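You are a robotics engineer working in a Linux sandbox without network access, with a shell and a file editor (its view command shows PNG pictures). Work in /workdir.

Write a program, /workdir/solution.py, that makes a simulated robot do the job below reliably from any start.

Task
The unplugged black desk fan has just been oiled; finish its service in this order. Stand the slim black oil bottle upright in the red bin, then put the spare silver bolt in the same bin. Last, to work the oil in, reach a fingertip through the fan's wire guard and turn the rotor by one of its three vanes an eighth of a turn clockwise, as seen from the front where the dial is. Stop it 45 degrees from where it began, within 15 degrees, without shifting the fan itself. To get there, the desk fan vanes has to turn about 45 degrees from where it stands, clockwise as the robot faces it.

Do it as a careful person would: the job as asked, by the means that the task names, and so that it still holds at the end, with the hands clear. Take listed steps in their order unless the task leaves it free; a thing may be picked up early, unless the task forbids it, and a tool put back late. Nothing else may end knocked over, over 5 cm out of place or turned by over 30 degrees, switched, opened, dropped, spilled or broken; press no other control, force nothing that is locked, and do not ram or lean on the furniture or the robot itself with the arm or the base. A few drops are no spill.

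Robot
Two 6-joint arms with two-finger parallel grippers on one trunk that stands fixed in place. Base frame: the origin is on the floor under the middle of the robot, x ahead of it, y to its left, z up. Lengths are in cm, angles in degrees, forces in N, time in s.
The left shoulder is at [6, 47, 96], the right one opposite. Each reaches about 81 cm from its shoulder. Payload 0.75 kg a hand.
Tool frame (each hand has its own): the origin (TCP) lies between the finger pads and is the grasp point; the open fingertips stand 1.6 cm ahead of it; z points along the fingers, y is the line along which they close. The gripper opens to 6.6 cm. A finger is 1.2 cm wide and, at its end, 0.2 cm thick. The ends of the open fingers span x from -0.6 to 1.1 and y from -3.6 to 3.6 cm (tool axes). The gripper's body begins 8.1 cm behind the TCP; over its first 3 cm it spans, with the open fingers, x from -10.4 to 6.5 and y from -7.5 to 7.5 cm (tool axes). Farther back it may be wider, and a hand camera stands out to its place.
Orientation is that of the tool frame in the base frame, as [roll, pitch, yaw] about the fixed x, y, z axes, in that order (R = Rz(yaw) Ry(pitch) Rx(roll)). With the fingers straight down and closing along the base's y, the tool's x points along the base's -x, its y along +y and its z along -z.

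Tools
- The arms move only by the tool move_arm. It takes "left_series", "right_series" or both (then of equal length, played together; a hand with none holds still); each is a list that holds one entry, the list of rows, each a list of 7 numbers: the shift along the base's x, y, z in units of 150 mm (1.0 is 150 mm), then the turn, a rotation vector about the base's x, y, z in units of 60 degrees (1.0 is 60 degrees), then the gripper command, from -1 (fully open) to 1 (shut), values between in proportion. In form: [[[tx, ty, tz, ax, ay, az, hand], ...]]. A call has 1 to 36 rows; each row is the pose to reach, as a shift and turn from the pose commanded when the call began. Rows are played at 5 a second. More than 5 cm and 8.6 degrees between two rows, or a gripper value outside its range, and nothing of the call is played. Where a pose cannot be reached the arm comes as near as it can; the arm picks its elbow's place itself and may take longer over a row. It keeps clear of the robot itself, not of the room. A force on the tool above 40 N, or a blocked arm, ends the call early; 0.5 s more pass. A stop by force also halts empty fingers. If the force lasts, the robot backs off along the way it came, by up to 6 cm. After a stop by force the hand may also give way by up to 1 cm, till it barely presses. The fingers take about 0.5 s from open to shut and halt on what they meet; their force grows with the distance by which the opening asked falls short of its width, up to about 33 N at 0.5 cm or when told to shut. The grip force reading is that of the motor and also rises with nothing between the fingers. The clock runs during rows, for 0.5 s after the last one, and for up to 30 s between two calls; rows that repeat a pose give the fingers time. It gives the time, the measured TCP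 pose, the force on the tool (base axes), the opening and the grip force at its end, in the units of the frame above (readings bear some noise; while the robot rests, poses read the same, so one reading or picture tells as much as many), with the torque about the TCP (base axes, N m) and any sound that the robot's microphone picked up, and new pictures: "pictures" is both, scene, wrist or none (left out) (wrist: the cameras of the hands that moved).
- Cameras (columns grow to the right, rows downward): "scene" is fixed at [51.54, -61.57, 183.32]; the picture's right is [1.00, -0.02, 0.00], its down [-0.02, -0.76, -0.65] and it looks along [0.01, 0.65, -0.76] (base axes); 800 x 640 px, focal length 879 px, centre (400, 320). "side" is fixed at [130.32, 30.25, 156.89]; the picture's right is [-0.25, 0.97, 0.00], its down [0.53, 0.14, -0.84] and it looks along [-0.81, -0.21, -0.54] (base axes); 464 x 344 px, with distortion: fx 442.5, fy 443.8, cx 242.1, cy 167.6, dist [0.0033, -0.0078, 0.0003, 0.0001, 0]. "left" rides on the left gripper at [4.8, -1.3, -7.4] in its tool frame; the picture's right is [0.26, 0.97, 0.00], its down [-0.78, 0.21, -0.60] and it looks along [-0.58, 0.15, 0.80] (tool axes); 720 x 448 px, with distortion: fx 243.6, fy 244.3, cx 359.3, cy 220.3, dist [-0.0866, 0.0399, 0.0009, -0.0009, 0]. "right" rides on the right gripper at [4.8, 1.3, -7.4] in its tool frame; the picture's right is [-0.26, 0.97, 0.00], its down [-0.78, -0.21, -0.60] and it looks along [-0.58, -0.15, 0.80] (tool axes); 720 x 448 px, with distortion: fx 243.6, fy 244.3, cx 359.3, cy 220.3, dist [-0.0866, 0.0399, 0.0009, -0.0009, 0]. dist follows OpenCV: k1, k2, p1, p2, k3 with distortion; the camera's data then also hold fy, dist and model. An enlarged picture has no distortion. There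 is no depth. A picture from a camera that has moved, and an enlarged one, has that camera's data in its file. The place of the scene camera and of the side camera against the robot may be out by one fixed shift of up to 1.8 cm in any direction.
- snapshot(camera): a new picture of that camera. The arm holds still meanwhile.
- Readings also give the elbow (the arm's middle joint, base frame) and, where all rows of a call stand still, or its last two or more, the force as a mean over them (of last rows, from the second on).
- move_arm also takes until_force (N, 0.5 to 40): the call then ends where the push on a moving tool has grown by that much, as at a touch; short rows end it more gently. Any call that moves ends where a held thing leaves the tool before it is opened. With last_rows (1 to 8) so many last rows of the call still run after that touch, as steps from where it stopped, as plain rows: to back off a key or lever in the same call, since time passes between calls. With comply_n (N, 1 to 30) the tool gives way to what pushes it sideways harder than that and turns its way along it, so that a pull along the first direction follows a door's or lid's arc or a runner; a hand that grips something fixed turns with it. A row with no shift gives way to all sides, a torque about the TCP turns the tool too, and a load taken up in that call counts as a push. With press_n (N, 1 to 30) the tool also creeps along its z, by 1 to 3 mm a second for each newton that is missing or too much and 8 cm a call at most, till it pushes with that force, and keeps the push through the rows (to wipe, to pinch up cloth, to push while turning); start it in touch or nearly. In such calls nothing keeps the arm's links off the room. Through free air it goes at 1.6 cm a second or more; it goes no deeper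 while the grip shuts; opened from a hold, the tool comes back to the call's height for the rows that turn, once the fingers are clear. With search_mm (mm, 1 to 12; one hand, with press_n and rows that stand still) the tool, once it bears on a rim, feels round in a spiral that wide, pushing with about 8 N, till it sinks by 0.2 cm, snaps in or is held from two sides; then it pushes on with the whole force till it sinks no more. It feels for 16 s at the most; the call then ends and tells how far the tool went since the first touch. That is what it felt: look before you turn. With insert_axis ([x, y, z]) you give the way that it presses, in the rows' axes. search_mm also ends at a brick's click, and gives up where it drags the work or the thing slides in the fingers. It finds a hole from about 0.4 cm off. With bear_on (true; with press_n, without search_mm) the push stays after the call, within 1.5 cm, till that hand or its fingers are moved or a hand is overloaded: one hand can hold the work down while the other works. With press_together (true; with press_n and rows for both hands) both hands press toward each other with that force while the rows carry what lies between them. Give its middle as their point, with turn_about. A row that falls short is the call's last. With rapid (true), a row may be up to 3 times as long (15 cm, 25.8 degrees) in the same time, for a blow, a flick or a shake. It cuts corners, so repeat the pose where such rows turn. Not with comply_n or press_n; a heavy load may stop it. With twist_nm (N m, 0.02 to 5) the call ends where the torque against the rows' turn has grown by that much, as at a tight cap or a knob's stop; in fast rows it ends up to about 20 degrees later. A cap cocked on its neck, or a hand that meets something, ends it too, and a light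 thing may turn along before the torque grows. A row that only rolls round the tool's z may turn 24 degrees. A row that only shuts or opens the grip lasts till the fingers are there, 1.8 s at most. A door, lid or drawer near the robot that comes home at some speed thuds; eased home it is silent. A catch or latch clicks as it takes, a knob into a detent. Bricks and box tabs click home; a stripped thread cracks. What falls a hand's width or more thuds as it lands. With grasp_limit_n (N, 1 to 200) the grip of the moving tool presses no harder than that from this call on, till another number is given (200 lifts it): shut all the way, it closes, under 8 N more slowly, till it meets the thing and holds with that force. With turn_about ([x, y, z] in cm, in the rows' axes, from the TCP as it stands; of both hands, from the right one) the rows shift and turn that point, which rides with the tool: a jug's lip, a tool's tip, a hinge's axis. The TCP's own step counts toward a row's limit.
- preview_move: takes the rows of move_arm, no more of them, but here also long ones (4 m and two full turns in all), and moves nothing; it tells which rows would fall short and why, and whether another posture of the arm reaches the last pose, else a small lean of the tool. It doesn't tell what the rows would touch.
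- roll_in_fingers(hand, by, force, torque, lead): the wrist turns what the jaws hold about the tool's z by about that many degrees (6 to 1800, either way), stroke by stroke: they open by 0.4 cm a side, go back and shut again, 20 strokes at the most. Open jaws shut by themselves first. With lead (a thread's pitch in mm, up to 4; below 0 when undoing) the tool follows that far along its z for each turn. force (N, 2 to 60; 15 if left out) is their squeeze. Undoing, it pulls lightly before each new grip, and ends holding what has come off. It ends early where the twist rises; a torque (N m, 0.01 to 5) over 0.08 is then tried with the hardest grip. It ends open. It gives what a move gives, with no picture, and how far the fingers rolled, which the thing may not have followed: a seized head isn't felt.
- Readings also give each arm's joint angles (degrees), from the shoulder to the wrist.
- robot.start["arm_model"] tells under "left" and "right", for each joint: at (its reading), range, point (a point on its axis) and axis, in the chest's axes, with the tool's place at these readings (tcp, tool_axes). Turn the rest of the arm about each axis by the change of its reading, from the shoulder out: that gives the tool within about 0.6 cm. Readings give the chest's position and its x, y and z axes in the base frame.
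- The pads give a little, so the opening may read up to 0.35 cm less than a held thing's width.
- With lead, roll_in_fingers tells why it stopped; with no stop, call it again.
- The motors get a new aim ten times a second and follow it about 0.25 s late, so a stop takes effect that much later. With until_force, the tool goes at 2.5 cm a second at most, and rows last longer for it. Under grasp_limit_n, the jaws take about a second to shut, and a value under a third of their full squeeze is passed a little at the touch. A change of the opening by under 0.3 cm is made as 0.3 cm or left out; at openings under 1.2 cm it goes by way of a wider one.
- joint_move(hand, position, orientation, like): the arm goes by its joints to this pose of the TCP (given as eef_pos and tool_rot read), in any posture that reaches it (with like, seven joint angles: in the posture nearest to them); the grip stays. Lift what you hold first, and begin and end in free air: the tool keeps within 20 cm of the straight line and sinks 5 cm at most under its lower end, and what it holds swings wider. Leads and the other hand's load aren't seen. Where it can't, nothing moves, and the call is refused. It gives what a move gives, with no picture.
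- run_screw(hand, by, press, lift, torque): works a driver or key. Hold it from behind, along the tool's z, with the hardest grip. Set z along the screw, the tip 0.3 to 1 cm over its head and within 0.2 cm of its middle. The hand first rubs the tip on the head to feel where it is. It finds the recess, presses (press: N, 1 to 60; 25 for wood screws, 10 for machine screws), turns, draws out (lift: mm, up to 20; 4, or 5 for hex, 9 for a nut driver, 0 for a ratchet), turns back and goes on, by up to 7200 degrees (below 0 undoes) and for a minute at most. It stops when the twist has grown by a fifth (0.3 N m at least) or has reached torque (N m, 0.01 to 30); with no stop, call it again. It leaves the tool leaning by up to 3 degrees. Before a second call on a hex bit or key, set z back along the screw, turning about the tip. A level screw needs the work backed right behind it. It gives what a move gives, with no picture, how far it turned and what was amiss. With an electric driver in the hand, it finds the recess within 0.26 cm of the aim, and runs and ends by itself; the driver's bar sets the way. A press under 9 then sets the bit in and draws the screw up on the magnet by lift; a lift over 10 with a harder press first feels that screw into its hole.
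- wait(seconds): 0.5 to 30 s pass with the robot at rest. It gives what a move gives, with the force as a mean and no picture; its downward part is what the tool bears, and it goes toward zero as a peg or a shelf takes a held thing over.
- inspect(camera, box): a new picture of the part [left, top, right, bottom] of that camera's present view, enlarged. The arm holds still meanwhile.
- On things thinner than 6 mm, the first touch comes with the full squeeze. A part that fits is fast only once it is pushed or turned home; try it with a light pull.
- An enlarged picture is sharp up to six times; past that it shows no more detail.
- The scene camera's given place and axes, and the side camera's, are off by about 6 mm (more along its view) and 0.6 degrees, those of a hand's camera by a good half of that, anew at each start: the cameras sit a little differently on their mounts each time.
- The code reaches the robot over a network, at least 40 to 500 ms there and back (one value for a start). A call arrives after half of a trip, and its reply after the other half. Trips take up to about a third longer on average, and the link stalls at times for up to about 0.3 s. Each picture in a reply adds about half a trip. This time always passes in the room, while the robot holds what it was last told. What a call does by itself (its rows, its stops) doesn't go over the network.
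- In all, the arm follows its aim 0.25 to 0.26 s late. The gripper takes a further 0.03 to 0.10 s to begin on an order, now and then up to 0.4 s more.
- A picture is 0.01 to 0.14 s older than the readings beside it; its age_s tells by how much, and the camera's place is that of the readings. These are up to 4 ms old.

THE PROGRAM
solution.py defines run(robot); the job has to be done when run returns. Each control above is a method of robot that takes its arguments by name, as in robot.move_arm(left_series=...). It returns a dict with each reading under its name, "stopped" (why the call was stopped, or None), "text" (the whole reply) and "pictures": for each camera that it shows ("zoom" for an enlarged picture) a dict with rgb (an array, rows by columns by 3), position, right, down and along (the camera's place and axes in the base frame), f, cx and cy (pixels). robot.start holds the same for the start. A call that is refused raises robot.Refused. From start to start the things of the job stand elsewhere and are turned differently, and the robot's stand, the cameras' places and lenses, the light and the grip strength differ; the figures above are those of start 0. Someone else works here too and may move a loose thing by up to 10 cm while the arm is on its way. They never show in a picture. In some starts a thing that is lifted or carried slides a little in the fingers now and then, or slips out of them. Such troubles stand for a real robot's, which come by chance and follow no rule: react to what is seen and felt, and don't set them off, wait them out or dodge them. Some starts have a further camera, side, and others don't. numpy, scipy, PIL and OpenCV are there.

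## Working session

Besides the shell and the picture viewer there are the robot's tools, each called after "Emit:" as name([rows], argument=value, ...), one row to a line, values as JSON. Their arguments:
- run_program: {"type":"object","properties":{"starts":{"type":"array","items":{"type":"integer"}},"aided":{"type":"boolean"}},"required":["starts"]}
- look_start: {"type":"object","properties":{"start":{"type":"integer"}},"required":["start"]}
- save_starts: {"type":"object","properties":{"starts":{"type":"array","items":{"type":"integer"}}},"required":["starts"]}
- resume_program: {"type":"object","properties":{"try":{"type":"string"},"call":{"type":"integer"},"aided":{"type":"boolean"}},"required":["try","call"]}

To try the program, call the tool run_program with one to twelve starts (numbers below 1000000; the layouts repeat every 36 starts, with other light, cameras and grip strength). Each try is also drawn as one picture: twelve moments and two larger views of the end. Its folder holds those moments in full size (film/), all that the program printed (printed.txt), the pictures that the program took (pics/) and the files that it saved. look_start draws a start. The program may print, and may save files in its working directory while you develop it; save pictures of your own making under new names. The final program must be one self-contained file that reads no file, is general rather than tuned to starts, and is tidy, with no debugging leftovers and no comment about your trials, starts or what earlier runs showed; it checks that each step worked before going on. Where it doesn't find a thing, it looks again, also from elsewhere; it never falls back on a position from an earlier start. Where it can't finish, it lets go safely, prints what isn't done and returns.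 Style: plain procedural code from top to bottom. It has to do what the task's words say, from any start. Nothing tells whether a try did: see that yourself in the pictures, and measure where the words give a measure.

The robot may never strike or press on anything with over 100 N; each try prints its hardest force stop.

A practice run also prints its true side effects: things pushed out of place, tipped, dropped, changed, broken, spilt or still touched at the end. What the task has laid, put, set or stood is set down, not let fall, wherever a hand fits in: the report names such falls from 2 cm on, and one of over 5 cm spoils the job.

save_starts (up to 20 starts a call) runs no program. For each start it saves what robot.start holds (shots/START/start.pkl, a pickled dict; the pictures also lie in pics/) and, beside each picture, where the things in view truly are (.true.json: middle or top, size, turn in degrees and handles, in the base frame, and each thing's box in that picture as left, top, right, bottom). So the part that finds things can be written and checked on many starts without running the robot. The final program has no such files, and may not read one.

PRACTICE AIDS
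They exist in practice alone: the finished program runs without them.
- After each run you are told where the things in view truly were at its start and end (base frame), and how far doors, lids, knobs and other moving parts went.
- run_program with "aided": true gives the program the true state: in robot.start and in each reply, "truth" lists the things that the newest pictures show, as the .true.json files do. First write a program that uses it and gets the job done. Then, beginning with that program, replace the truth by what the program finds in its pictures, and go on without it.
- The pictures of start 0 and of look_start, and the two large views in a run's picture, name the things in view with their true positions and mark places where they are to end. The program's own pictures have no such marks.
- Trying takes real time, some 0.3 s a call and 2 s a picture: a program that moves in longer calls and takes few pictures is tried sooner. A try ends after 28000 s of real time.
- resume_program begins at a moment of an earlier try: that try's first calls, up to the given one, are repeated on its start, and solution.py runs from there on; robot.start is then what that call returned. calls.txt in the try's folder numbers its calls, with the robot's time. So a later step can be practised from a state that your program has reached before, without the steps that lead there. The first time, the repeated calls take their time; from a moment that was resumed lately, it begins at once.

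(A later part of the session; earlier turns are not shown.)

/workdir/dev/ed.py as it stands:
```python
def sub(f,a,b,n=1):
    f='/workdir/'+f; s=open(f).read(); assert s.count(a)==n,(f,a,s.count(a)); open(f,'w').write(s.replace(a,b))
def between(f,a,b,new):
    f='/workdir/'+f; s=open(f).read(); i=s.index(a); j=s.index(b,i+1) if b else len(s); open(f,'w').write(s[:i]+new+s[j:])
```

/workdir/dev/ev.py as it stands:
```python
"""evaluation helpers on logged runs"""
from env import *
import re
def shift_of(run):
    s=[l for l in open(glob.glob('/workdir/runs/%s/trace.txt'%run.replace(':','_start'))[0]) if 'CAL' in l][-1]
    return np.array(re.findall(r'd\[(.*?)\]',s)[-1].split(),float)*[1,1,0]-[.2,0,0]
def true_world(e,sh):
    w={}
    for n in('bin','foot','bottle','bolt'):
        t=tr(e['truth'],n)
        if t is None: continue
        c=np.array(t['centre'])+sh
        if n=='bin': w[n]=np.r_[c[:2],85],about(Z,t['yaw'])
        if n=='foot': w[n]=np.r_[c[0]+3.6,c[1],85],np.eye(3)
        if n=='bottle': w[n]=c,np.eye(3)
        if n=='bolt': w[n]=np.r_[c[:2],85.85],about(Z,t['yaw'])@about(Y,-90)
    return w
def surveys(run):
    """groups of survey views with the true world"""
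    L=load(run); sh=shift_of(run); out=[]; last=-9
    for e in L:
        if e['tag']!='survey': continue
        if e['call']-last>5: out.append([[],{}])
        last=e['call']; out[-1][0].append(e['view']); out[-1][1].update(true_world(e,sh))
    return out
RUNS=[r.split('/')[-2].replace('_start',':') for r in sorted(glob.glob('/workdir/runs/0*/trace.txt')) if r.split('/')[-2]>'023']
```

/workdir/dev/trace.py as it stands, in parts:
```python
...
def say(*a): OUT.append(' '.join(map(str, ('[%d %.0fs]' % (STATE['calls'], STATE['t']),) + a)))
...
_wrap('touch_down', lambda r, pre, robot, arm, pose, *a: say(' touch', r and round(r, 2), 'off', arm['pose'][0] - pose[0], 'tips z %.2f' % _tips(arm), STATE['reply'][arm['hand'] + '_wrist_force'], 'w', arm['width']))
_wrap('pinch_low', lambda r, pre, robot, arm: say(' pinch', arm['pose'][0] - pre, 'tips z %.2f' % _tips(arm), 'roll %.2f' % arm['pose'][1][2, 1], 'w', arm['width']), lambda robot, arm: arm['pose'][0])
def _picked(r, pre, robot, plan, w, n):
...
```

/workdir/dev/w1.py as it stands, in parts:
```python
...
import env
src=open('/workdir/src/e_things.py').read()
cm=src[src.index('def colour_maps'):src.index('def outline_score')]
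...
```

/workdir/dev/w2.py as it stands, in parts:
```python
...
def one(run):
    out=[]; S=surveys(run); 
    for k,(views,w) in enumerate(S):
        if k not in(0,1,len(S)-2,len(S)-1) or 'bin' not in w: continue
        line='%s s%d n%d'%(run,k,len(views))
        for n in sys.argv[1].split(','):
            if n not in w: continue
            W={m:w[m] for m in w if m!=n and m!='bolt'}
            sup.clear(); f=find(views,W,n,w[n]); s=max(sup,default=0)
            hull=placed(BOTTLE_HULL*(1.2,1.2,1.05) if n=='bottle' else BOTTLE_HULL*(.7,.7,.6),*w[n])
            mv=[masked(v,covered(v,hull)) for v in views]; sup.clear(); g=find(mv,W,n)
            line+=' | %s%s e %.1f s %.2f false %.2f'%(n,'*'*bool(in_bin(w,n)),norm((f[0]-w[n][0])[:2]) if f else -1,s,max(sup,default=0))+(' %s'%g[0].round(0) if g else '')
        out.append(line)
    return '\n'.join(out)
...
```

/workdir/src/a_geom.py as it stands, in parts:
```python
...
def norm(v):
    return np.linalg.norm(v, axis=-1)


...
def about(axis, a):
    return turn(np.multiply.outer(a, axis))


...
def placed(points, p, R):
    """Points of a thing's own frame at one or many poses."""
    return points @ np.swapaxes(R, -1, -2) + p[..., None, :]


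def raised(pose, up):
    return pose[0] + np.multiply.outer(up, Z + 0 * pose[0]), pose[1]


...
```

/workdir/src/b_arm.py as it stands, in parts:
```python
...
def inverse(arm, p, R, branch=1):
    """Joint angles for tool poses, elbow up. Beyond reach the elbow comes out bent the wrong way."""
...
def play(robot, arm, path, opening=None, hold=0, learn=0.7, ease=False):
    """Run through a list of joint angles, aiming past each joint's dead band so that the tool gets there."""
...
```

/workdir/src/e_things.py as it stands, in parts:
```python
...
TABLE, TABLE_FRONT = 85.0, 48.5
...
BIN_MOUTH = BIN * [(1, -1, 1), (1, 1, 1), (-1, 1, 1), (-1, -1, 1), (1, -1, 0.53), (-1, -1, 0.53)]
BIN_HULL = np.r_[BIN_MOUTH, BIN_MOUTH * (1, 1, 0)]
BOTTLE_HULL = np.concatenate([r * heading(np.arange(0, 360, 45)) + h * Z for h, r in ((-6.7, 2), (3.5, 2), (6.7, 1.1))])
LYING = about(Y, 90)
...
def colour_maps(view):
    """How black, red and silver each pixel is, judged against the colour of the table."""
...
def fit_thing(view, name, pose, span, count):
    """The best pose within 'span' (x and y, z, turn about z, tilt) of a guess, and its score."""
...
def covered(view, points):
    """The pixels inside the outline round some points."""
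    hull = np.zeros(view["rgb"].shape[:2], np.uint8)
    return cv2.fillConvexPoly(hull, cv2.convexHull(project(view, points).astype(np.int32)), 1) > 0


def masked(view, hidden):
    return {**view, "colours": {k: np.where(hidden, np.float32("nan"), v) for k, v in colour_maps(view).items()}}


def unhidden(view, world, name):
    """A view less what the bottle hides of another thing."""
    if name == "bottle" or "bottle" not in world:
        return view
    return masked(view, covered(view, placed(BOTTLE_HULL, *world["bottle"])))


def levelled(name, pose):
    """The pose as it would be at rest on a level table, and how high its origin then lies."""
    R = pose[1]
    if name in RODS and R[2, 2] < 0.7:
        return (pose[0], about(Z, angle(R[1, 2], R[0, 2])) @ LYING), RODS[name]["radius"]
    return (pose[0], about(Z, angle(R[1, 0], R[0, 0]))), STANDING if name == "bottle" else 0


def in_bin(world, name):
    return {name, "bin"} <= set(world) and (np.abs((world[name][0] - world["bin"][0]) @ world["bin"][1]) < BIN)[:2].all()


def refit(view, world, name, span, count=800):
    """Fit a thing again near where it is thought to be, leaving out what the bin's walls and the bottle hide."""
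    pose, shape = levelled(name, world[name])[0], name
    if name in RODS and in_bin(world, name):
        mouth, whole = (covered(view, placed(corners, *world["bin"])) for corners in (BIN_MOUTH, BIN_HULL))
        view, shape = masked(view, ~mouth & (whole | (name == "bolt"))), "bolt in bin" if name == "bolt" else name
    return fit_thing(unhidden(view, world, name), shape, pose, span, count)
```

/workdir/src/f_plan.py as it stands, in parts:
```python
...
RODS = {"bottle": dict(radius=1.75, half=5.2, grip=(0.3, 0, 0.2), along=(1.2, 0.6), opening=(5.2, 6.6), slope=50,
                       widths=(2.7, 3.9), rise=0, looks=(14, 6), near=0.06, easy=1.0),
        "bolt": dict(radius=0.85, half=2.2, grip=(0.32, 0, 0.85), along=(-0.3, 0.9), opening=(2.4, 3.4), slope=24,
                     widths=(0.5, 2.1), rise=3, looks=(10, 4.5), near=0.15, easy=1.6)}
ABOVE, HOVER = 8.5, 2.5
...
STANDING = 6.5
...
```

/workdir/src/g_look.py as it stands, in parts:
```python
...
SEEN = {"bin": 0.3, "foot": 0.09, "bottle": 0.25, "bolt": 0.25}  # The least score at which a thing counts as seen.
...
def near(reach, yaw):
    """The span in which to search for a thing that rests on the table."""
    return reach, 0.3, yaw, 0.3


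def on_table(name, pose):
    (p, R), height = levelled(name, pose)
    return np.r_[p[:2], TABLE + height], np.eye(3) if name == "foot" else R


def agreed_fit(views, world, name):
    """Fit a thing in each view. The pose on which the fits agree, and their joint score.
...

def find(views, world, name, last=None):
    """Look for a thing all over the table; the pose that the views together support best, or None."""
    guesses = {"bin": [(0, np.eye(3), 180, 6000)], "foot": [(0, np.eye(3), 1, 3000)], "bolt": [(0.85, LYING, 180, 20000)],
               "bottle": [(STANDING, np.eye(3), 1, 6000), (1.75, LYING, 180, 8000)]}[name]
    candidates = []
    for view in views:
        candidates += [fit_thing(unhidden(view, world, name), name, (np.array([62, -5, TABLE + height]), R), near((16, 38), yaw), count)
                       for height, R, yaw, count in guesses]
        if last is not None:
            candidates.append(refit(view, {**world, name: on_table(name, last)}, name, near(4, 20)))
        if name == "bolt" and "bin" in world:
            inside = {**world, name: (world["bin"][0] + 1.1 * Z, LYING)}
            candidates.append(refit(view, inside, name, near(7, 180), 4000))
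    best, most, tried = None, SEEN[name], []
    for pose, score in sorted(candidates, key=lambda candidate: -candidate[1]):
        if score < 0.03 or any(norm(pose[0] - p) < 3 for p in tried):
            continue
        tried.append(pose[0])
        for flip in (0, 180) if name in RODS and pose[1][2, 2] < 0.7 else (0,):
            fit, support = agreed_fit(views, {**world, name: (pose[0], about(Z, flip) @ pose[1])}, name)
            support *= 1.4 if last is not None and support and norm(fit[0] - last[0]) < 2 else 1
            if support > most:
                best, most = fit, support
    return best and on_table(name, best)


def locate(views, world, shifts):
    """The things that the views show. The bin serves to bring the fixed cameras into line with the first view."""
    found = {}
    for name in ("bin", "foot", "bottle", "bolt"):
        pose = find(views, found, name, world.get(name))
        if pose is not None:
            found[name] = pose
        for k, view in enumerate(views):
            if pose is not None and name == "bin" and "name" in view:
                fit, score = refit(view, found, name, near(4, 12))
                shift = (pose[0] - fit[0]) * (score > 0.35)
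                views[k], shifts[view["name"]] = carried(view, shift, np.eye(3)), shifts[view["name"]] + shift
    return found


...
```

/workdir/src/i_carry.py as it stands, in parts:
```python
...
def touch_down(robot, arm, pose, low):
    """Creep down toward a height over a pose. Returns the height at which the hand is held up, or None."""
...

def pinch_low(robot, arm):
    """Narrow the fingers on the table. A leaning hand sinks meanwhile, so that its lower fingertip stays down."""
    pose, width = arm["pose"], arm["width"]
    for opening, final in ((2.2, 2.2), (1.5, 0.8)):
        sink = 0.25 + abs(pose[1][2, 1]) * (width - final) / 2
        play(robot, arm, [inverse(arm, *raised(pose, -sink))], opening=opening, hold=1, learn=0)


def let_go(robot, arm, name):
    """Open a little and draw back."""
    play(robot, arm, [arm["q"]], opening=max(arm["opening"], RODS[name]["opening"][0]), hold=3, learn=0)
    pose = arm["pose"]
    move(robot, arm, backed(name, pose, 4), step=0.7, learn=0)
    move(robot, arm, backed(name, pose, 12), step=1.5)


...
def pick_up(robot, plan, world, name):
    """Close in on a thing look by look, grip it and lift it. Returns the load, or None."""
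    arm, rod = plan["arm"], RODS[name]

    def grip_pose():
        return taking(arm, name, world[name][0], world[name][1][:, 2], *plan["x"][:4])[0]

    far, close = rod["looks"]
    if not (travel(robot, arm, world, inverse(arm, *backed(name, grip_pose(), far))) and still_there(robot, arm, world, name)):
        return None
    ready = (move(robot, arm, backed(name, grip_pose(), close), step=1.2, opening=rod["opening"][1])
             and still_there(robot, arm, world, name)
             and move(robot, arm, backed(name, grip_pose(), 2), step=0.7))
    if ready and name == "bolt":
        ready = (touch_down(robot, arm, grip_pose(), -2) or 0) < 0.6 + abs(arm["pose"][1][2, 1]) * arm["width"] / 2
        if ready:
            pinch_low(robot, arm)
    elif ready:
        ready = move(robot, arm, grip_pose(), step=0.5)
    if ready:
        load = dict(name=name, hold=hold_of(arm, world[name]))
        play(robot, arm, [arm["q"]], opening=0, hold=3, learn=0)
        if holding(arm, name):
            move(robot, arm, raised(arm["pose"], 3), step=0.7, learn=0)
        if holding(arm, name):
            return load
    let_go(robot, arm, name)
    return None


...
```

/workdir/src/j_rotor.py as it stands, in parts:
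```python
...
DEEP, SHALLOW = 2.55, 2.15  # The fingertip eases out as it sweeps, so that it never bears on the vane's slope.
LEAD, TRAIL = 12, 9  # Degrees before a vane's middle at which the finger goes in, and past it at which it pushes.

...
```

View /workdir/v/m.png

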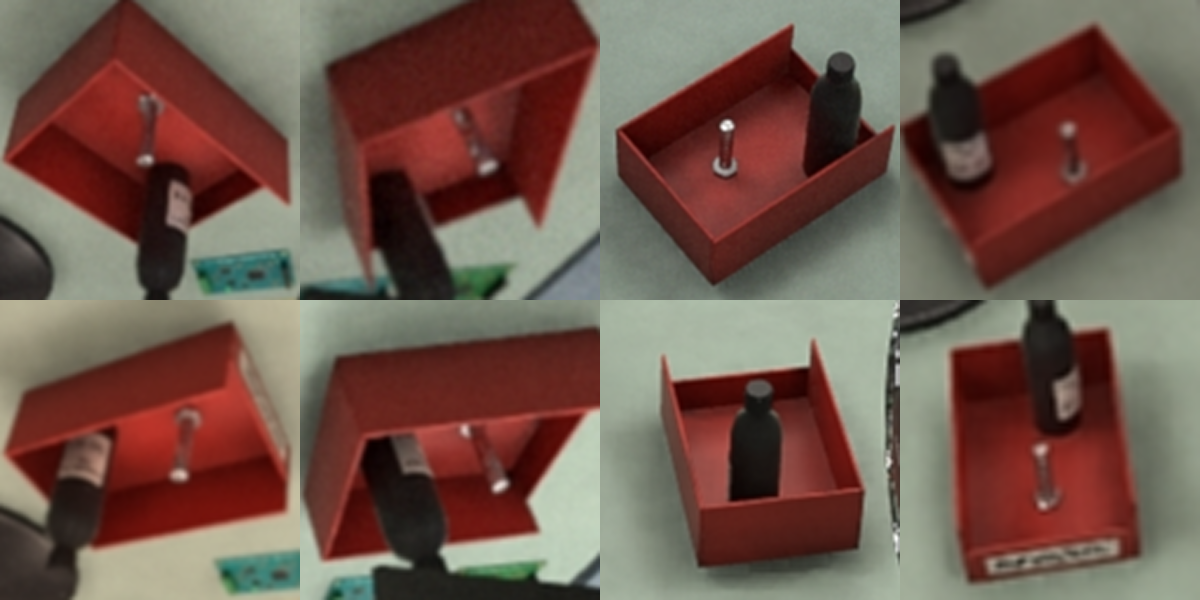

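```bash
cd /workdir/dev && sed -i 's/if k not in(0,1,len(S)-2,len(S)-1) or/if k not in(0,len(S)-1) or/; s/f=find(views,W,n,w\[n\]); s=max/f=find(views,W,n); s=max/' w2.py; export OMP_NUM_THREADS=1 OPENBLAS_NUM_THREADS=1; time timeout 570 python3 w2.py bolt 023
```

```text
023:0 s0 n4 | bolt e 0.2 s 0.70 false 0.24
023:0 s7 n4 | bolt* e 0.1 s 1.28 false 0.12
023:10 s0 n4 | bolt e 1.2 s 1.23 false 0.00
023:10 s4 n4 | bolt* e 0.7 s 1.11 false 0.16
023:13 s0 n8 | bolt e 0.3 s 0.90 false 0.00
023:13 s7 n4 | bolt e 0.2 s 1.32 false 0.11
023:19 s0 n4 | bolt e 2.0 s 0.81 false 0.49 [ 53. -28.  86.]
023:19 s4 n4 | bolt* e 0.0 s 2.01 false 0.03
023:3 s0 n4 | bolt e 0.8 s 0.90 false 0.22
023:3 s9 n4 | bolt e 0.5 s 0.45 false 0.00
023:5 s0 n4 | bolt e 3.2 s 0.72 false 0.72 [ 49. -27.  86.]
023:5 s3 n4 | bolt* e 0.7 s 1.02 false 0.00
024:1 s0 n4 | bolt e 1.6 s 1.00 false 0.38 [ 52. -18.  86.]
024:1 s3 n4 | bolt* e 0.6 s 1.27 false 0.07
024:13 s0 n4 | bolt e 0.3 s 0.31 false 0.00
024:13 s3 n4 | bolt* e 0.5 s 1.06 false 0.00
024:2 s0 n4 | bolt e 0.4 s 0.55 false 0.41 [ 57. -17.  86.]
024:2 s4 n4 | bolt* e 0.2 s 1.45 false 0.12
024:3 s0 n4 | bolt e 0.7 s 0.87 false 0.32 [65. 18. 86.]
024:3 s3 n4 | bolt* e 0.2 s 1.65 false 0.00
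024:4 s0 n4 | bolt e 2.0 s 0.59 false 0.36 [ 58. -12.  86.]
024:4 s4 n4 | bolt* e -1.0 s 0.21 false 0.15
024:6 s0 n4 | bolt e 0.7 s 0.67 false 0.12
024:6 s4 n4 | bolt* e 0.2 s 1.50 false 0.10
024:7 s0 n4 | bolt e 0.6 s 0.73 false 0.33 [50.  3. 86.]
024:7 s4 n4 | bolt* e 0.2 s 1.05 false 0.20
024:8 s0 n4 | bolt e 1.1 s 0.86 false 0.16
024:8 s3 n6 | bolt* e 4.6 s 0.40 false 0.26 [60.  6. 86.]
real	1m32.951s
user	2m55.726s
sys	0m1.277s
```

```bash
cd /workdir && ls runs/020_start36/pics | grep "^000" | tr '\n' ' '; ls runs/020_start72/pics | grep "^000"| tr '\n' ' '; cd dev; python3 - <<'EOF'
from ed import *
between('src/e_things.py','def masked(','def levelled','''def unhidden(view, world, name):
    """A view less what the bottle and the bin's walls may hide of a thing."""
    hidden = False
    if name != "bottle" and "bottle" in world:
        hidden = covered(view, placed(BOTTLE_HULL, *world["bottle"]))
    if name in RODS and "bin" in world:
        mouth, whole = (covered(view, placed(corners, *world["bin"])) for corners in (BIN_MOUTH, BIN_HULL))
        hidden = hidden | (~mouth & (whole | (name == "bolt")) if in_bin(world, name) else whole & (name == "bolt"))
    return {**view, "colours": {k: np.where(hidden, np.float32("nan"), v) for k, v in colour_maps(view).items()}}


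''')
between('src/e_things.py','def refit(',None,'''def refit(view, world, name, span, count=800):
    """Fit a thing again near where it is thought to be."""
    shape = "bolt in bin" if name == "bolt" and in_bin(world, name) else name
    return fit_thing(unhidden(view, world, name), shape, levelled(name, world[name])[0], span, count)


''')
between('src/g_look.py','def find(','def locate(','''def likelihood(world, name, pose, last):
    """Things mostly stay where they last were, and seldom leave the bin."""
    if last is None:
        return 1
    if norm(pose[0] - last[0]) < 2:
        return 1.4
    return 0.6 if in_bin({**world, name: last}, name) and not in_bin({**world, name: pose}, name) else 1


def find(views, world, name, last=None):
    """Look for a thing all over the table; the pose that the views together support best, or None."""
    guesses = {"bin": [(0, np.eye(3), 180, 6000)], "foot": [(0, np.eye(3), 1, 3000)], "bolt": [(0.85, LYING, 180, 20000)],
               "bottle": [(STANDING, np.eye(3), 1, 6000), (1.75, LYING, 180, 8000)]}[name]
    candidates = []
    for view in views:
        for height, R, yaw, count in guesses:
            guess = np.array([62, -5, TABLE + height]), R
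            candidates.append(fit_thing(unhidden(view, world, name), name, guess, near((16, 38), yaw), count))
        if last is not None:
            candidates.append(refit(view, {**world, name: on_table(name, last)}, name, near(4, 20)))
        if name == "bolt" and "bin" in world:
            inside = {**world, name: (world["bin"][0] + 1.1 * Z, LYING)}
            candidates.append(refit(view, inside, name, near(7, 180), 4000))
    best, most, tried = None, SEEN[name], []
    for pose, score in sorted(candidates, key=lambda candidate: -candidate[1]):
        if score < 0.03 or any(norm(pose[0] - p) < 3 for p in tried):
            continue
        tried.append(pose[0])
        for flip in (0, 180) if name in RODS and pose[1][2, 2] < 0.7 else (0,):
            fit, support = agreed_fit(views, {**world, name: (pose[0], about(Z, flip) @ pose[1])}, name)
            if support and support * likelihood(world, name, fit, last) > most:
                best, most = fit, support * likelihood(world, name, fit, last)
    return best and on_table(name, best)


''')
between('src/i_carry.py','def pinch_low','def let_go','''def pinch_low(robot, arm, pose):
    """Narrow the fingers at a pose on the table. A leaning hand sinks meanwhile, so that its lower fingertip stays down."""
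    width = arm["width"]
    for opening, final in ((2.2, 2.2), (1.5, 0.8)):
        sink = 0.45 + abs(pose[1][2, 1]) * (width - final) / 2
        play(robot, arm, [inverse(arm, *raised(pose, -sink))], opening=opening, hold=1, learn=0)


''')
between('src/i_carry.py','''        ready = (touch_down(robot, arm, grip_pose(), -2)''','    elif ready:','''        height = touch_down(robot, arm, grip_pose(), -2) or 0
        ready = height < 0.7 + abs(arm["pose"][1][2, 1]) * arm["width"] / 2
        if ready:
            pinch_low(robot, arm, raised(grip_pose(), height))
''')
sub('src/f_plan.py','near=0.15','near=0.1')
sub('src/f_plan.py','near=0.06','near=0.04')
sub('src/j_rotor.py','LEAD, TRAIL = 12, 9 ','LEAD, TRAIL = 12, 11 ')
sub('dev/trace.py',"lambda r, pre, robot, arm: say(' pinch'","lambda r, pre, robot, arm, pose: say(' pinch'")
sub('dev/trace.py',"lambda robot, arm: arm['pose'][0])","lambda robot, arm, pose: arm['pose'][0])")
sub('dev/w2.py',"mv=[masked(v,covered(v,hull)) for v in views]","mv=[{**v,'colours':{k:np.where(covered(v,hull),np.float32('nan'),m) for k,m in colour_maps(v).items()}} for v in views]")
EOF
cd ..; ./mk.sh dev/trace.py && timeout 500 python3 dev/fake.py 3 | tail -3 | cut -c1-160; cd dev; python3 l2.py 2>&1 | tail -5; cat l2.py
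```

```text
000_left.json 000_left.png 000_right.json 000_right.png 000_scene.json 000_scene.png 000_side.json 000_side.png 000_left.json 000_left.png 000_right.json 000_right.png 000_scene.json 000_scene.png 000_side.json 000_side.png 1298 solution.py
[232 0s]  guard d0.8 sc 0.50 tip x -2.56 r 10.19 a -40.9 jump 0.00 true None None None
[237 0s] FACE [ 68.4 -25.  111.5] [0. 0. 0.] vane -45 true None

024:7 in  [0.21 0.23 0.23 0.25] sum 0.92 false [0.05 0.09 0.07 0.03] sum 0.11
   still [0.11 0.08 0.12] false -0.04326148720504979
024:8 out [0.23 0.33 0.38 0.2 ] sum 1.15 false [ 0.16  0.02  0.05 -0.  ] sum 0.16
024:8 in  [0.08 0.06 0.26 0.16] sum 0.55 false [ 0.04  0.08  0.04 -0.  ] sum 0.11
   still [0.32 0.28] false -0.00976607729827135
from ev import *
G=np.mgrid[47:78:.5,-42:33:.5].reshape(2,-1).T; G=np.c_[G,np.full(len(G),91.5)]; I=np.tile(np.eye(3),(1000,1,1))
for run in RUNS:
    seen=[]
    for views,w in surveys(run):
        if 'bottle' not in w or any(norm(w['bottle'][0]-p)<3 for p in seen): continue
        seen.append(w['bottle'][0]); views=views[:4]
        T=[refit(v,w,'bottle',near(2 if 'free' in v else 3,1),300)[1] for v in views]
        S=np.array([np.concatenate([outline_score(v,'bottle',G[k:k+1000],I[:len(G[k:k+1000])]) for k in range(0,len(G),1000)]) for v in views]).reshape(len(views),62,-1)
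        far=(norm(G-w['bottle'][0])>6).reshape(62,-1); D=np.array([cv2.dilate(s*far,np.ones((9,9))) for s in S]).clip(0)
        print(run,'in ' if in_bin(w,'bottle') else 'out',np.array(T),'sum %.2f'%np.clip(T,0,1).sum(),'false',(S*far).max((1,2)),'sum %.2f'%D.sum(0).max())
    L=load(run); sh=shift_of(run); T=[];F=[]
    for e in L:
        if e['tag']=='still_there':
            w=true_world(e,sh); p,R=e['arms'][e['hand']]['pose']; n=min((n for n in RODS if n in w),key=lambda n:norm(w[n][0]-p))
            if n=='bottle': T.append(refit(e['view'],w,n,near(1.5,1),300)[1])
            else: F.append(refit(e['view'],{'bottle':(np.r_[w[n][0][:2],91.5],np.eye(3))},'bottle',near(2.5,1),600)[1])
    print('   still',np.array(T),'false',np.array(F).max())
```

```bash
cd /workdir && cp -r src old/src_027
```

```text
(no output)
```

Emit:
run_program(starts=[45,83,120,158,195,232,269,306,324,365,406,451], aided=true)

```text
start 45: the program ran to its end; ended at 609 s after 266 calls; force stops 0; side effects: none; picture: runs/027_start45/film.png
truly, at the start (base frame, cm): sealed contact oil bottle middle [51.5, -17.2, 91.5], turned 123.0 degrees; rework bin top [55.9, 16.0, 85.3], turned -34.0 degrees; bolt middle [58.3, -15.7, 85.9], turned 97.0 degrees; rework bin middle [55.9, 16.0, 88.0], turned -34.0 degrees; desk fan vanes middle [69.3, -20.0, 111.5], turned to -0.0 degrees (shut 0.0, open 180.0)
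truly, at the end (base frame, cm): sealed contact oil bottle middle [60.0, 18.4, 91.8], turned 128.0 degrees; rework bin top [55.9, 16.0, 85.3], turned -34.0 degrees; bolt middle [55.4, 11.9, 86.2], turned 138.0 degrees; rework bin middle [55.9, 16.0, 88.0], turned -34.0 degrees; desk fan vanes middle [69.5, -20.2, 111.5], turned to 46.6 degrees (shut 0.0, open 180.0); desk fan speed dial middle [66.6, -20.2, 89.7], turned to 0.0 degrees (shut 0.0, open 120.0); desk fan middle [73.6, -20.1, 104.9], turned -89.0 degrees
truly, parts that move: desk fan vanes turns from 0 (shut) to 180 (open) degrees: -0 at the start, -0.1 to 46.6 on the way, 46.6 at the end; desk fan speed dial turns from 0 (shut) to 120 (open) degrees: 0 at the start, 0 to 0 on the way, 0 at the end; insulation tester power switch turns from -7 (shut) to 7 (open) degrees: -7 at the start, -7 to -7 on the way, -7 at the end; programming jig power switch turns from -7 (shut) to 7 (open) degrees: -7 at the start, -7 to -7 on the way, -7 at the end; programming jig flash key slides from 0 (shut) to 3 (open) mm: -0 at the start, -0 to -0 on the way, -0 at the end; programming jig test key slides from 0 (shut) to 3 (open) mm: -0 at the start, -0 to -0 on the way, -0 at the end; programming jig clamp turns from 0 (shut) to 80 (open) degrees: -0 at the start, -0 to -0 on the way, -0 at the end; insulation tester hood turns from 0 (shut) to 80 (open) degrees: -0 at the start, -0 to -0 on the way, -0 at the end
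Done: bottle and bolt are in the bin, and the rotor has turned by 46 degrees.
wall 2522 cpu 199 pics 73

start 83: the program ran to its end; ended at 519 s after 221 calls; force stops 0; side effects: none; picture: runs/027_start83/film.png
truly, at the start (base frame, cm): sealed contact oil bottle middle [51.4, -12.2, 91.5], turned -6.0 degrees; rework bin top [65.9, 18.8, 85.3], turned 172.0 degrees; bolt middle [57.6, -8.5, 85.9], turned -90.0 degrees; rework bin middle [65.9, 18.8, 88.0], turned 172.0 degrees; desk fan vanes middle [69.3, -15.0, 111.5], turned to -0.0 degrees (shut 0.0, open 180.0)
truly, at the end (base frame, cm): sealed contact oil bottle middle [64.0, 14.7, 91.8], turned 27.0 degrees; rework bin top [65.9, 18.8, 85.3], turned 172.0 degrees; bolt middle [66.4, 21.2, 86.1], turned -17.0 degrees; rework bin middle [65.9, 18.8, 88.0], turned 172.0 degrees; desk fan vanes middle [69.4, -15.0, 111.5], turned to 45.3 degrees (shut 0.0, open 180.0); desk fan speed dial middle [66.5, -15.0, 89.7], turned to 0.0 degrees (shut 0.0, open 120.0); desk fan middle [73.5, -15.0, 104.9], turned -90.0 degrees
truly, parts that move: desk fan vanes turns from 0 (shut) to 180 (open) degrees: -0 at the start, -0 to 45.3 on the way, 45.3 at the end; desk fan speed dial turns from 0 (shut) to 120 (open) degrees: 0 at the start, 0 to 0 on the way, 0 at the end; insulation tester power switch turns from -7 (shut) to 7 (open) degrees: -7 at the start, -7 to -7 on the way, -7 at the end; programming jig power switch turns from -7 (shut) to 7 (open) degrees: -7 at the start, -7 to -7 on the way, -7 at the end; programming jig flash key slides from 0 (shut) to 3 (open) mm: -0 at the start, -0 to -0 on the way, -0 at the end; programming jig test key slides from 0 (shut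) to 3 (open) mm: -0 at the start, -0 to -0 on the way, -0 at the end; programming jig clamp turns from 0 (shut) to 80 (open) degrees: -0 at the start, -0 to -0 on the way, -0 at the end; insulation tester hood turns from 0 (shut) to 80 (open) degrees: -0 at the start, -0 to -0 on the way, -0 at the end
Done: bottle and bolt are in the bin, and the rotor has turned by 45 degrees.
wall 2326 cpu 159 pics 61

start 120: the program ran to its end; ended at 549 s after 221 calls; force stops 0; side effects: none; picture: runs/027_start120/film.png
truly, at the start (base frame, cm): sealed contact oil bottle middle [55.4, 0.5, 91.5], turned 179.0 degrees; rework bin top [63.1, 19.5, 85.3], turned 169.0 degrees; bolt middle [52.5, -29.7, 85.9], turned 3.0 degrees; rework bin middle [63.1, 19.5, 88.0], turned 169.0 degrees; desk fan vanes middle [69.3, -20.0, 111.5], turned to -0.0 degrees (shut 0.0, open 180.0)
truly, at the end (base frame, cm): sealed contact oil bottle middle [64.7, 14.7, 91.8], turned -159.0 degrees; rework bin top [63.3, 20.0, 85.3], turned 169.0 degrees; bolt middle [65.0, 20.6, 86.2], turned 165.0 degrees; rework bin middle [63.3, 20.0, 88.0], turned 169.0 degrees; desk fan vanes middle [69.3, -20.0, 111.5], turned to 44.7 degrees (shut 0.0, open 180.0); desk fan speed dial middle [66.5, -20.0, 89.7], turned to 0.0 degrees (shut 0.0, open 120.0); desk fan middle [73.5, -20.0, 104.9], turned -90.0 degrees
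truly, parts that move: desk fan vanes turns from 0 (shut) to 180 (open) degrees: -0 at the start, -0 to 44.7 on the way, 44.7 at the end; desk fan speed dial turns from 0 (shut) to 120 (open) degrees: 0 at the start, 0 to 0 on the way, 0 at the end; insulation tester power switch turns from -7 (shut) to 7 (open) degrees: -7 at the start, -7 to -7 on the way, -7 at the end; programming jig power switch turns from -7 (shut) to 7 (open) degrees: -7 at the start, -7 to -7 on the way, -7 at the end; programming jig flash key slides from 0 (shut) to 3 (open) mm: -0 at the start, -0 to -0 on the way, -0 at the end; programming jig test key slides from 0 (shut) to 3 (open) mm: -0 at the start, -0 to -0 on the way, -0 at the end; programming jig clamp turns from 0 (shut) to 80 (open) degrees: -0 at the start, -0 to -0 on the way, -0 at the end; insulation tester hood turns from 0 (shut) to 80 (open) degrees: -0 at the start, -0 to -0 on the way, -0 at the end
Done: bottle and bolt are in the bin, and the rotor has turned by 44 degrees.
wall 2303 cpu 152 pics 61

start 158: the program ran to its end; ended at 564 s after 189 calls; force stops 0; side effects: sealed contact oil bottle tipped; sealed contact oil bottle on the floor; rework bin was pushed out of place; sealed contact oil bottle was dropped, not set down; sealed contact oil bottle was let fall 108 cm into its place; picture: runs/027_start158/film.png
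truly, at the start (base frame, cm): sealed contact oil bottle middle [51.1, -1.6, 91.5], turned 160.0 degrees; rework bin top [66.0, 9.0, 85.3], turned -87.0 degrees; bolt middle [52.8, -14.4, 85.9], turned 82.0 degrees; rework bin middle [66.0, 9.0, 88.0], turned -87.0 degrees; desk fan vanes middle [69.3, -20.0, 111.5], turned to -0.0 degrees (shut 0.0, open 180.0)
truly, at the end (base frame, cm): sealed contact oil bottle middle [28.1, 26.5, 1.8], turned -127.0 degrees; rework bin top [69.1, 39.0, 82.4], turned -93.0 degrees; bolt middle [52.8, -14.4, 85.9], turned 82.0 degrees; rework bin middle [69.1, 39.7, 85.0], turned -93.0 degrees; desk fan vanes middle [69.3, -20.0, 111.5], turned to -0.0 degrees (shut 0.0, open 180.0); desk fan speed dial middle [66.5, -20.0, 89.7], turned to 0.0 degrees (shut 0.0, open 120.0); desk fan middle [73.5, -20.0, 104.9], turned -90.0 degrees
truly, parts that move: desk fan vanes turns from 0 (shut) to 180 (open) degrees: -0 at the start, -0 to -0 on the way, -0 at the end; desk fan speed dial turns from 0 (shut) to 120 (open) degrees: 0 at the start, 0 to 0 on the way, 0 at the end; insulation tester power switch turns from -7 (shut) to 7 (open) degrees: -7 at the start, -7 to -7 on the way, -7 at the end; programming jig power switch turns from -7 (shut) to 7 (open) degrees: -7 at the start, -7 to -7 on the way, -7 at the end; programming jig flash key slides from 0 (shut) to 3 (open) mm: -0 at the start, -0 to -0 on the way, -0 at the end; programming jig clamp turns from 0 (shut) to 80 (open) degrees: -0 at the start, -0 to -0 on the way, -0 at the end; programming jig test key slides from 0 (shut) to 3 (open) mm: -0 at the start, -0 to -0 on the way, -0 at the end
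Not done: the bottle into the bin, the bolt into the bin, the rotor's turn; neither arm has room to bring the bottle to the bin.
wall 2691 cpu 232 pics 52

start 195: the program ran to its end; ended at 468 s after 221 calls; force stops 0; side effects: none; picture: runs/027_start195/film.png
truly, at the start (base frame, cm): sealed contact oil bottle middle [57.6, -5.5, 91.5], turned 10.0 degrees; rework bin top [63.1, 14.7, 85.3], turned -177.0 degrees; bolt middle [51.5, -17.3, 85.9], turned 90.0 degrees; rework bin middle [63.1, 14.7, 88.0], turned -177.0 degrees; desk fan vanes middle [69.3, -15.0, 111.5], turned to -0.0 degrees (shut 0.0, open 180.0)
truly, at the end (base frame, cm): sealed contact oil bottle middle [63.4, 10.1, 91.8], turned 34.0 degrees; rework bin top [63.1, 14.7, 85.3], turned -177.0 degrees; bolt middle [64.9, 15.7, 86.2], turned -180.0 degrees; rework bin middle [63.1, 14.7, 88.0], turned -177.0 degrees; desk fan vanes middle [69.4, -15.1, 111.5], turned to 44.7 degrees (shut 0.0, open 180.0); desk fan speed dial middle [66.6, -15.1, 89.7], turned to 0.0 degrees (shut 0.0, open 120.0); desk fan middle [73.6, -15.0, 104.9], turned -89.0 degrees
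truly, parts that move: desk fan vanes turns from 0 (shut) to 180 (open) degrees: -0 at the start, -0 to 44.7 on the way, 44.7 at the end; desk fan speed dial turns from 0 (shut) to 120 (open) degrees: 0 at the start, 0 to 0 on the way, 0 at the end; programming jig power switch turns from -7 (shut) to 7 (open) degrees: -7 at the start, -7 to -7 on the way, -7 at the end; programming jig flash key slides from 0 (shut) to 3 (open) mm: -0 at the start, -0 to -0 on the way, -0 at the end; programming jig test key slides from 0 (shut) to 3 (open) mm: -0 at the start, -0 to -0 on the way, -0 at the end; programming jig clamp turns from 0 (shut) to 80 (open) degrees: -0 at the start, -0 to -0 on the way, -0 at the end; insulation tester power switch turns from -7 (shut) to 7 (open) degrees: -7 at the start, -7 to -7 on the way, -7 at the end; insulation tester hood turns from 0 (shut) to 80 (open) degrees: -0 at the start, -0 to -0 on the way, -0 at the end
Done: bottle and bolt are in the bin, and the rotor has turned by 44 degrees.
wall 1982 cpu 152 pics 61

start 232: the program ran to its end; ended at 540 s after 228 calls; force stops 0; side effects: none; picture: runs/027_start232/film.png
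truly, at the start (base frame, cm): sealed contact oil bottle middle [50.8, -6.1, 91.5], turned 0.0 degrees; rework bin top [65.1, 16.6, 85.3], turned -29.0 degrees; bolt middle [56.6, -27.2, 85.9], turned -70.0 degrees; rework bin middle [65.1, 16.6, 88.0], turned -29.0 degrees; desk fan vanes middle [69.3, -20.0, 111.5], turned to -0.0 degrees (shut 0.0, open 180.0)
truly, at the end (base frame, cm): sealed contact oil bottle middle [65.5, 11.6, 91.8], turned 27.0 degrees; rework bin top [65.1, 16.6, 85.3], turned -29.0 degrees; bolt middle [70.1, 20.5, 86.1], turned -8.0 degrees; rework bin middle [65.1, 16.6, 88.0], turned -29.0 degrees; desk fan vanes middle [69.3, -20.0, 111.5], turned to 46.3 degrees (shut 0.0, open 180.0); desk fan speed dial middle [66.5, -20.0, 89.7], turned to 0.0 degrees (shut 0.0, open 120.0); desk fan middle [73.5, -20.0, 104.9], turned -90.0 degrees
truly, parts that move: desk fan vanes turns from 0 (shut) to 180 (open) degrees: -0 at the start, -0 to 46.3 on the way, 46.3 at the end; desk fan speed dial turns from 0 (shut) to 120 (open) degrees: 0 at the start, 0 to 0 on the way, 0 at the end; programming jig power switch turns from -7 (shut) to 7 (open) degrees: -7 at the start, -7 to -7 on the way, -7 at the end; programming jig flash key slides from 0 (shut) to 3 (open) mm: -0 at the start, -0 to -0 on the way, -0 at the end; programming jig test key slides from 0 (shut) to 3 (open) mm: -0 at the start, -0 to -0 on the way, -0 at the end; insulation tester power switch turns from -7 (shut) to 7 (open) degrees: -7 at the start, -7 to -7 on the way, -7 at the end; programming jig clamp turns from 0 (shut) to 80 (open) degrees: -0 at the start, -0 to -0 on the way, -0 at the end; insulation tester hood turns from 0 (shut) to 80 (open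) degrees: -0 at the start, -0 to -0 on the way, -0 at the end
Done: bottle and bolt are in the bin, and the rotor has turned by 46 degrees.
wall 2320 cpu 162 pics 61

start 269: the program ran to its end; ended at 628 s after 282 calls; force stops 0; side effects: none; picture: runs/027_start269/film.png
truly, at the start (base frame, cm): sealed contact oil bottle middle [57.3, -10.5, 91.5], turned 28.0 degrees; rework bin top [57.8, 10.1, 85.3], turned 96.0 degrees; bolt middle [52.1, -28.3, 85.9], turned 162.0 degrees; rework bin middle [57.8, 10.1, 88.0], turned 96.0 degrees; desk fan vanes middle [69.3, -20.0, 111.5], turned to -0.0 degrees (shut 0.0, open 180.0)
truly, at the end (base frame, cm): sealed contact oil bottle middle [62.5, 12.3, 91.8], turned 141.0 degrees; rework bin top [57.8, 10.1, 85.3], turned 96.0 degrees; bolt middle [57.8, 8.7, 86.2], turned -177.0 degrees; rework bin middle [57.8, 10.1, 88.0], turned 96.0 degrees; desk fan vanes middle [69.3, -20.0, 111.5], turned to 36.2 degrees (shut 0.0, open 180.0); desk fan speed dial middle [66.5, -20.0, 89.7], turned to 0.0 degrees (shut 0.0, open 120.0); desk fan middle [73.5, -20.0, 104.9], turned -90.0 degrees
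truly, parts that move: desk fan vanes turns from 0 (shut) to 180 (open) degrees: -0 at the start, -0 to 36.2 on the way, 36.2 at the end; desk fan speed dial turns from 0 (shut) to 120 (open) degrees: 0 at the start, 0 to 0 on the way, 0 at the end; insulation tester power switch turns from -7 (shut) to 7 (open) degrees: -7 at the start, -7 to -7 on the way, -7 at the end; programming jig power switch turns from -7 (shut) to 7 (open) degrees: -7 at the start, -7 to -7 on the way, -7 at the end; programming jig flash key slides from 0 (shut) to 3 (open) mm: -0 at the start, -0 to -0 on the way, -0 at the end; programming jig test key slides from 0 (shut) to 3 (open) mm: -0 at the start, -0 to -0 on the way, -0 at the end; insulation tester voltage dial turns from -70 (shut) to 70 (open) degrees: -70 at the start, -70 to -70 on the way, -70 at the end; programming jig clamp turns from 0 (shut) to 80 (open) degrees: -0 at the start, -0 to -0 on the way, -0 at the end
Done: bottle and bolt are in the bin, and the rotor has turned by 36 degrees.
wall 2767 cpu 200 pics 73

start 306: the program ran to its end; ended at 542 s after 225 calls; force stops 0; side effects: none; picture: runs/027_start306/film.png
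truly, at the start (base frame, cm): sealed contact oil bottle middle [51.2, -1.3, 91.5], turned -74.0 degrees; rework bin top [59.1, 23.6, 85.3], turned 102.0 degrees; bolt middle [58.2, -8.0, 85.9], turned 28.0 degrees; rework bin middle [59.1, 23.6, 88.0], turned 102.0 degrees; desk fan vanes middle [69.3, -15.0, 111.5], turned to -0.0 degrees (shut 0.0, open 180.0)
truly, at the end (base frame, cm): sealed contact oil bottle middle [64.5, 22.1, 91.8], turned -32.0 degrees; rework bin top [59.1, 23.6, 85.3], turned 102.0 degrees; bolt middle [58.6, 23.2, 86.0], turned 20.0 degrees; rework bin middle [59.1, 23.6, 88.0], turned 102.0 degrees; desk fan vanes middle [69.4, -15.0, 111.5], turned to 60.0 degrees (shut 0.0, open 180.0); desk fan speed dial middle [66.5, -15.0, 89.7], turned to 0.0 degrees (shut 0.0, open 120.0); desk fan middle [73.5, -15.0, 104.9], turned -90.0 degrees
truly, parts that move: desk fan vanes turns from 0 (shut) to 180 (open) degrees: -0 at the start, -0 to 60.1 on the way, 60 at the end; desk fan speed dial turns from 0 (shut) to 120 (open) degrees: 0 at the start, 0 to 0 on the way, 0 at the end; insulation tester power switch turns from -7 (shut) to 7 (open) degrees: -7 at the start, -7 to -7 on the way, -7 at the end; programming jig power switch turns from -7 (shut) to 7 (open) degrees: -7 at the start, -7 to -7 on the way, -7 at the end; programming jig flash key slides from 0 (shut) to 3 (open) mm: -0 at the start, -0 to -0 on the way, -0 at the end; programming jig test key slides from 0 (shut) to 3 (open) mm: -0 at the start, -0 to -0 on the way, -0 at the end; programming jig clamp turns from 0 (shut) to 80 (open) degrees: -0 at the start, -0 to -0 on the way, -0 at the end; insulation tester hood turns from 0 (shut) to 80 (open)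 degrees: -0 at the start, -0 to -0 on the way, -0 at the end
Not done: the rotor's turn; the rotor has turned by 61 degrees.
wall 2264 cpu 146 pics 61

start 324: the program ran to its end; ended at 556 s after 224 calls; force stops 0; side effects: none; picture: runs/027_start324/film.png
truly, at the start (base frame, cm): sealed contact oil bottle middle [61.9, 5.4, 91.5], turned 70.0 degrees; rework bin top [66.0, 20.6, 85.3], turned -60.0 degrees; bolt middle [55.5, -8.7, 85.9], turned -67.0 degrees; rework bin middle [66.0, 20.6, 88.0], turned -60.0 degrees; desk fan vanes middle [69.3, -15.0, 111.5], turned to -0.0 degrees (shut 0.0, open 180.0)
truly, at the end (base frame, cm): sealed contact oil bottle middle [71.0, 21.7, 91.8], turned 42.0 degrees; rework bin top [66.0, 20.6, 85.3], turned -60.0 degrees; bolt middle [65.3, 17.1, 85.9], turned 56.0 degrees; rework bin middle [66.0, 20.6, 88.0], turned -60.0 degrees; desk fan vanes middle [69.4, -15.0, 111.5], turned to 46.3 degrees (shut 0.0, open 180.0); desk fan speed dial middle [66.5, -15.0, 89.7], turned to 0.0 degrees (shut 0.0, open 120.0); desk fan middle [73.5, -15.0, 104.9], turned -90.0 degrees
truly, parts that move: desk fan vanes turns from 0 (shut) to 180 (open) degrees: -0 at the start, -0 to 46.3 on the way, 46.3 at the end; desk fan speed dial turns from 0 (shut) to 120 (open) degrees: 0 at the start, 0 to 0 on the way, 0 at the end; insulation tester power switch turns from -7 (shut) to 7 (open) degrees: -7 at the start, -7 to -7 on the way, -7 at the end; programming jig power switch turns from -7 (shut) to 7 (open) degrees: -7 at the start, -7 to -7 on the way, -7 at the end; programming jig flash key slides from 0 (shut) to 3 (open) mm: -0 at the start, -0 to -0 on the way, -0 at the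 end; programming jig test key slides from 0 (shut) to 3 (open) mm: -0 at the start, -0 to -0 on the way, -0 at the end; programming jig clamp turns from 0 (shut) to 80 (open) degrees: -0 at the start, -0 to -0 on the way, -0 at the end; insulation tester hood turns from 0 (shut) to 80 (open) degrees: -0 at the start, -0 to -0 on the way, -0 at the end
Done: bottle and bolt are in the bin, and the rotor has turned by 47 degrees.
wall 2349 cpu 152 pics 61

start 365: the program ran to its end; ended at 548 s after 233 calls; force stops 0; side effects: none; picture: runs/027_start365/film.png
truly, at the start (base frame, cm): sealed contact oil bottle middle [56.6, -8.9, 91.5], turned -124.0 degrees; rework bin top [57.9, 5.6, 85.3], turned 71.0 degrees; bolt middle [50.4, -24.4, 85.9], turned 161.0 degrees; rework bin middle [57.9, 5.6, 88.0], turned 71.0 degrees; desk fan vanes middle [69.3, -25.0, 111.5], turned to -0.0 degrees (shut 0.0, open 180.0)
truly, at the end (base frame, cm): sealed contact oil bottle middle [61.0, 1.4, 91.8], turned -137.0 degrees; rework bin top [57.9, 5.6, 85.3], turned 71.0 degrees; bolt middle [58.0, 6.0, 86.2], turned 162.0 degrees; rework bin middle [57.9, 5.6, 88.0], turned 71.0 degrees; desk fan vanes middle [69.3, -25.0, 111.5], turned to 45.3 degrees (shut 0.0, open 180.0); desk fan speed dial middle [66.5, -25.0, 89.7], turned to 0.0 degrees (shut 0.0, open 120.0); desk fan middle [73.5, -25.0, 104.9], turned -90.0 degrees
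truly, parts that move: desk fan vanes turns from 0 (shut) to 180 (open) degrees: -0 at the start, -0 to 45.3 on the way, 45.3 at the end; desk fan speed dial turns from 0 (shut) to 120 (open) degrees: 0 at the start, 0 to 0 on the way, 0 at the end; programming jig power switch turns from -7 (shut) to 7 (open) degrees: -7 at the start, -7 to -7 on the way, -7 at the end; programming jig flash key slides from 0 (shut) to 3 (open) mm: -0 at the start, -0 to -0 on the way, -0 at the end; programming jig test key slides from 0 (shut) to 3 (open) mm: -0 at the start, -0 to -0 on the way, -0 at the end; insulation tester power switch turns from -7 (shut) to 7 (open) degrees: -7 at the start, -7 to -7 on the way, -7 at the end; programming jig clamp turns from 0 (shut) to 80 (open) degrees: -0 at the start, -0 to -0 on the way, -0 at the end; insulation tester hood turns from 0 (shut) to 80 (open) degrees: -0 at the start, -0 to -0 on the way, -0 at the end
Done: bottle and bolt are in the bin, and the rotor has turned by 46 degrees.
wall 2261 cpu 190 pics 67

start 406: the program ran to its end; ended at 647 s after 280 calls; force stops 0; side effects: none; picture: runs/027_start406/film.png
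truly, at the start (base frame, cm): sealed contact oil bottle middle [57.6, -8.1, 91.5], turned 4.0 degrees; bolt middle [55.8, -28.1, 85.9], turned 89.0 degrees; rework bin middle [65.7, 13.1, 88.0], turned 101.0 degrees; desk fan vanes middle [69.3, -20.0, 111.5], turned to -0.0 degrees (shut 0.0, open 180.0)
truly, at the end (base frame, cm): sealed contact oil bottle middle [70.6, 15.7, 91.8], turned -9.0 degrees; rework bin top [65.7, 13.1, 85.3], turned 101.0 degrees; bolt middle [65.0, 10.2, 85.9], turned 40.0 degrees; rework bin middle [65.7, 13.1, 88.0], turned 101.0 degrees; desk fan vanes middle [69.3, -20.0, 111.5], turned to 43.1 degrees (shut 0.0, open 180.0); desk fan speed dial middle [66.5, -20.0, 89.7], turned to 0.0 degrees (shut 0.0, open 120.0); desk fan middle [73.5, -20.0, 104.9], turned -90.0 degrees
truly, parts that move: desk fan vanes turns from 0 (shut) to 180 (open) degrees: -0 at the start, -0 to 43.1 on the way, 43.1 at the end; desk fan speed dial turns from 0 (shut) to 120 (open) degrees: 0 at the start, 0 to 0 on the way, 0 at the end; programming jig power switch turns from -7 (shut) to 7 (open) degrees: -7 at the start, -7 to -7 on the way, -7 at the end; programming jig flash key slides from 0 (shut) to 3 (open) mm: -0 at the start, -0 to -0 on the way, -0 at the end; programming jig test key slides from 0 (shut) to 3 (open) mm: -0 at the start, -0 to -0 on the way, -0 at the end; insulation tester power switch turns from -7 (shut) to 7 (open) degrees: -7 at the start, -7 to -7 on the way, -7 at the end; programming jig clamp turns from 0 (shut) to 80 (open) degrees: -0 at the start, -0 to -0 on the way, -0 at the end; insulation tester hood turns from 0 (shut) to 80 (open) degrees: -0 at the start, -0 to -0 on the way, -0 at the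 end
Done: bottle and bolt are in the bin, and the rotor has turned by 43 degrees.
wall 2752 cpu 200 pics 73

start 451: the program ran to its end; ended at 648 s after 268 calls; force stops 0; side effects: none; picture: runs/027_start451/film.png
truly, at the start (base frame, cm): sealed contact oil bottle middle [57.2, -12.1, 91.5], turned 173.0 degrees; rework bin top [55.1, 14.2, 85.3], turned 109.0 degrees; bolt middle [54.0, -27.0, 85.9], turned 117.0 degrees; rework bin middle [55.1, 14.2, 88.0], turned 109.0 degrees; desk fan vanes middle [69.3, -20.0, 111.5], turned to -0.0 degrees (shut 0.0, open 180.0)
truly, at the end (base frame, cm): sealed contact oil bottle middle [60.4, 13.2, 91.8], turned -130.0 degrees; rework bin top [55.1, 14.2, 85.3], turned 109.0 degrees; bolt middle [55.2, 13.0, 86.2], turned 119.0 degrees; rework bin middle [55.1, 14.2, 88.0], turned 109.0 degrees; desk fan vanes middle [69.4, -20.1, 111.5], turned to 44.0 degrees (shut 0.0, open 180.0); desk fan speed dial middle [66.5, -20.1, 89.7], turned to 0.0 degrees (shut 0.0, open 120.0); desk fan middle [73.6, -20.0, 104.9], turned -90.0 degrees
truly, parts that move: desk fan vanes turns from 0 (shut) to 180 (open) degrees: -0 at the start, -0 to 44 on the way, 44 at the end; desk fan speed dial turns from 0 (shut) to 120 (open) degrees: 0 at the start, 0 to 0 on the way, 0 at the end; programming jig power switch turns from -7 (shut) to 7 (open) degrees: -7 at the start, -7 to -7 on the way, -7 at the end; programming jig flash key slides from 0 (shut) to 3 (open) mm: -0 at the start, -0 to -0 on the way, -0 at the end; programming jig test key slides from 0 (shut) to 3 (open) mm: -0 at the start, -0 to -0 on the way, -0 at the end; insulation tester power switch turns from -7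 (shut) to 7 (open) degrees: -7 at the start, -7 to -7 on the way, -7 at the end; programming jig clamp turns from 0 (shut) to 80 (open) degrees: -0 at the start, -0 to -0 on the way, -0 at the end; insulation tester hood turns from 0 (shut) to 80 (open) degrees: -0 at the start, -0 to -0 on the way, -0 at the end
Done: bottle and bolt are in the bin, and the rotor has turned by 44 degrees.
wall 2925 cpu 216 pics 73
```

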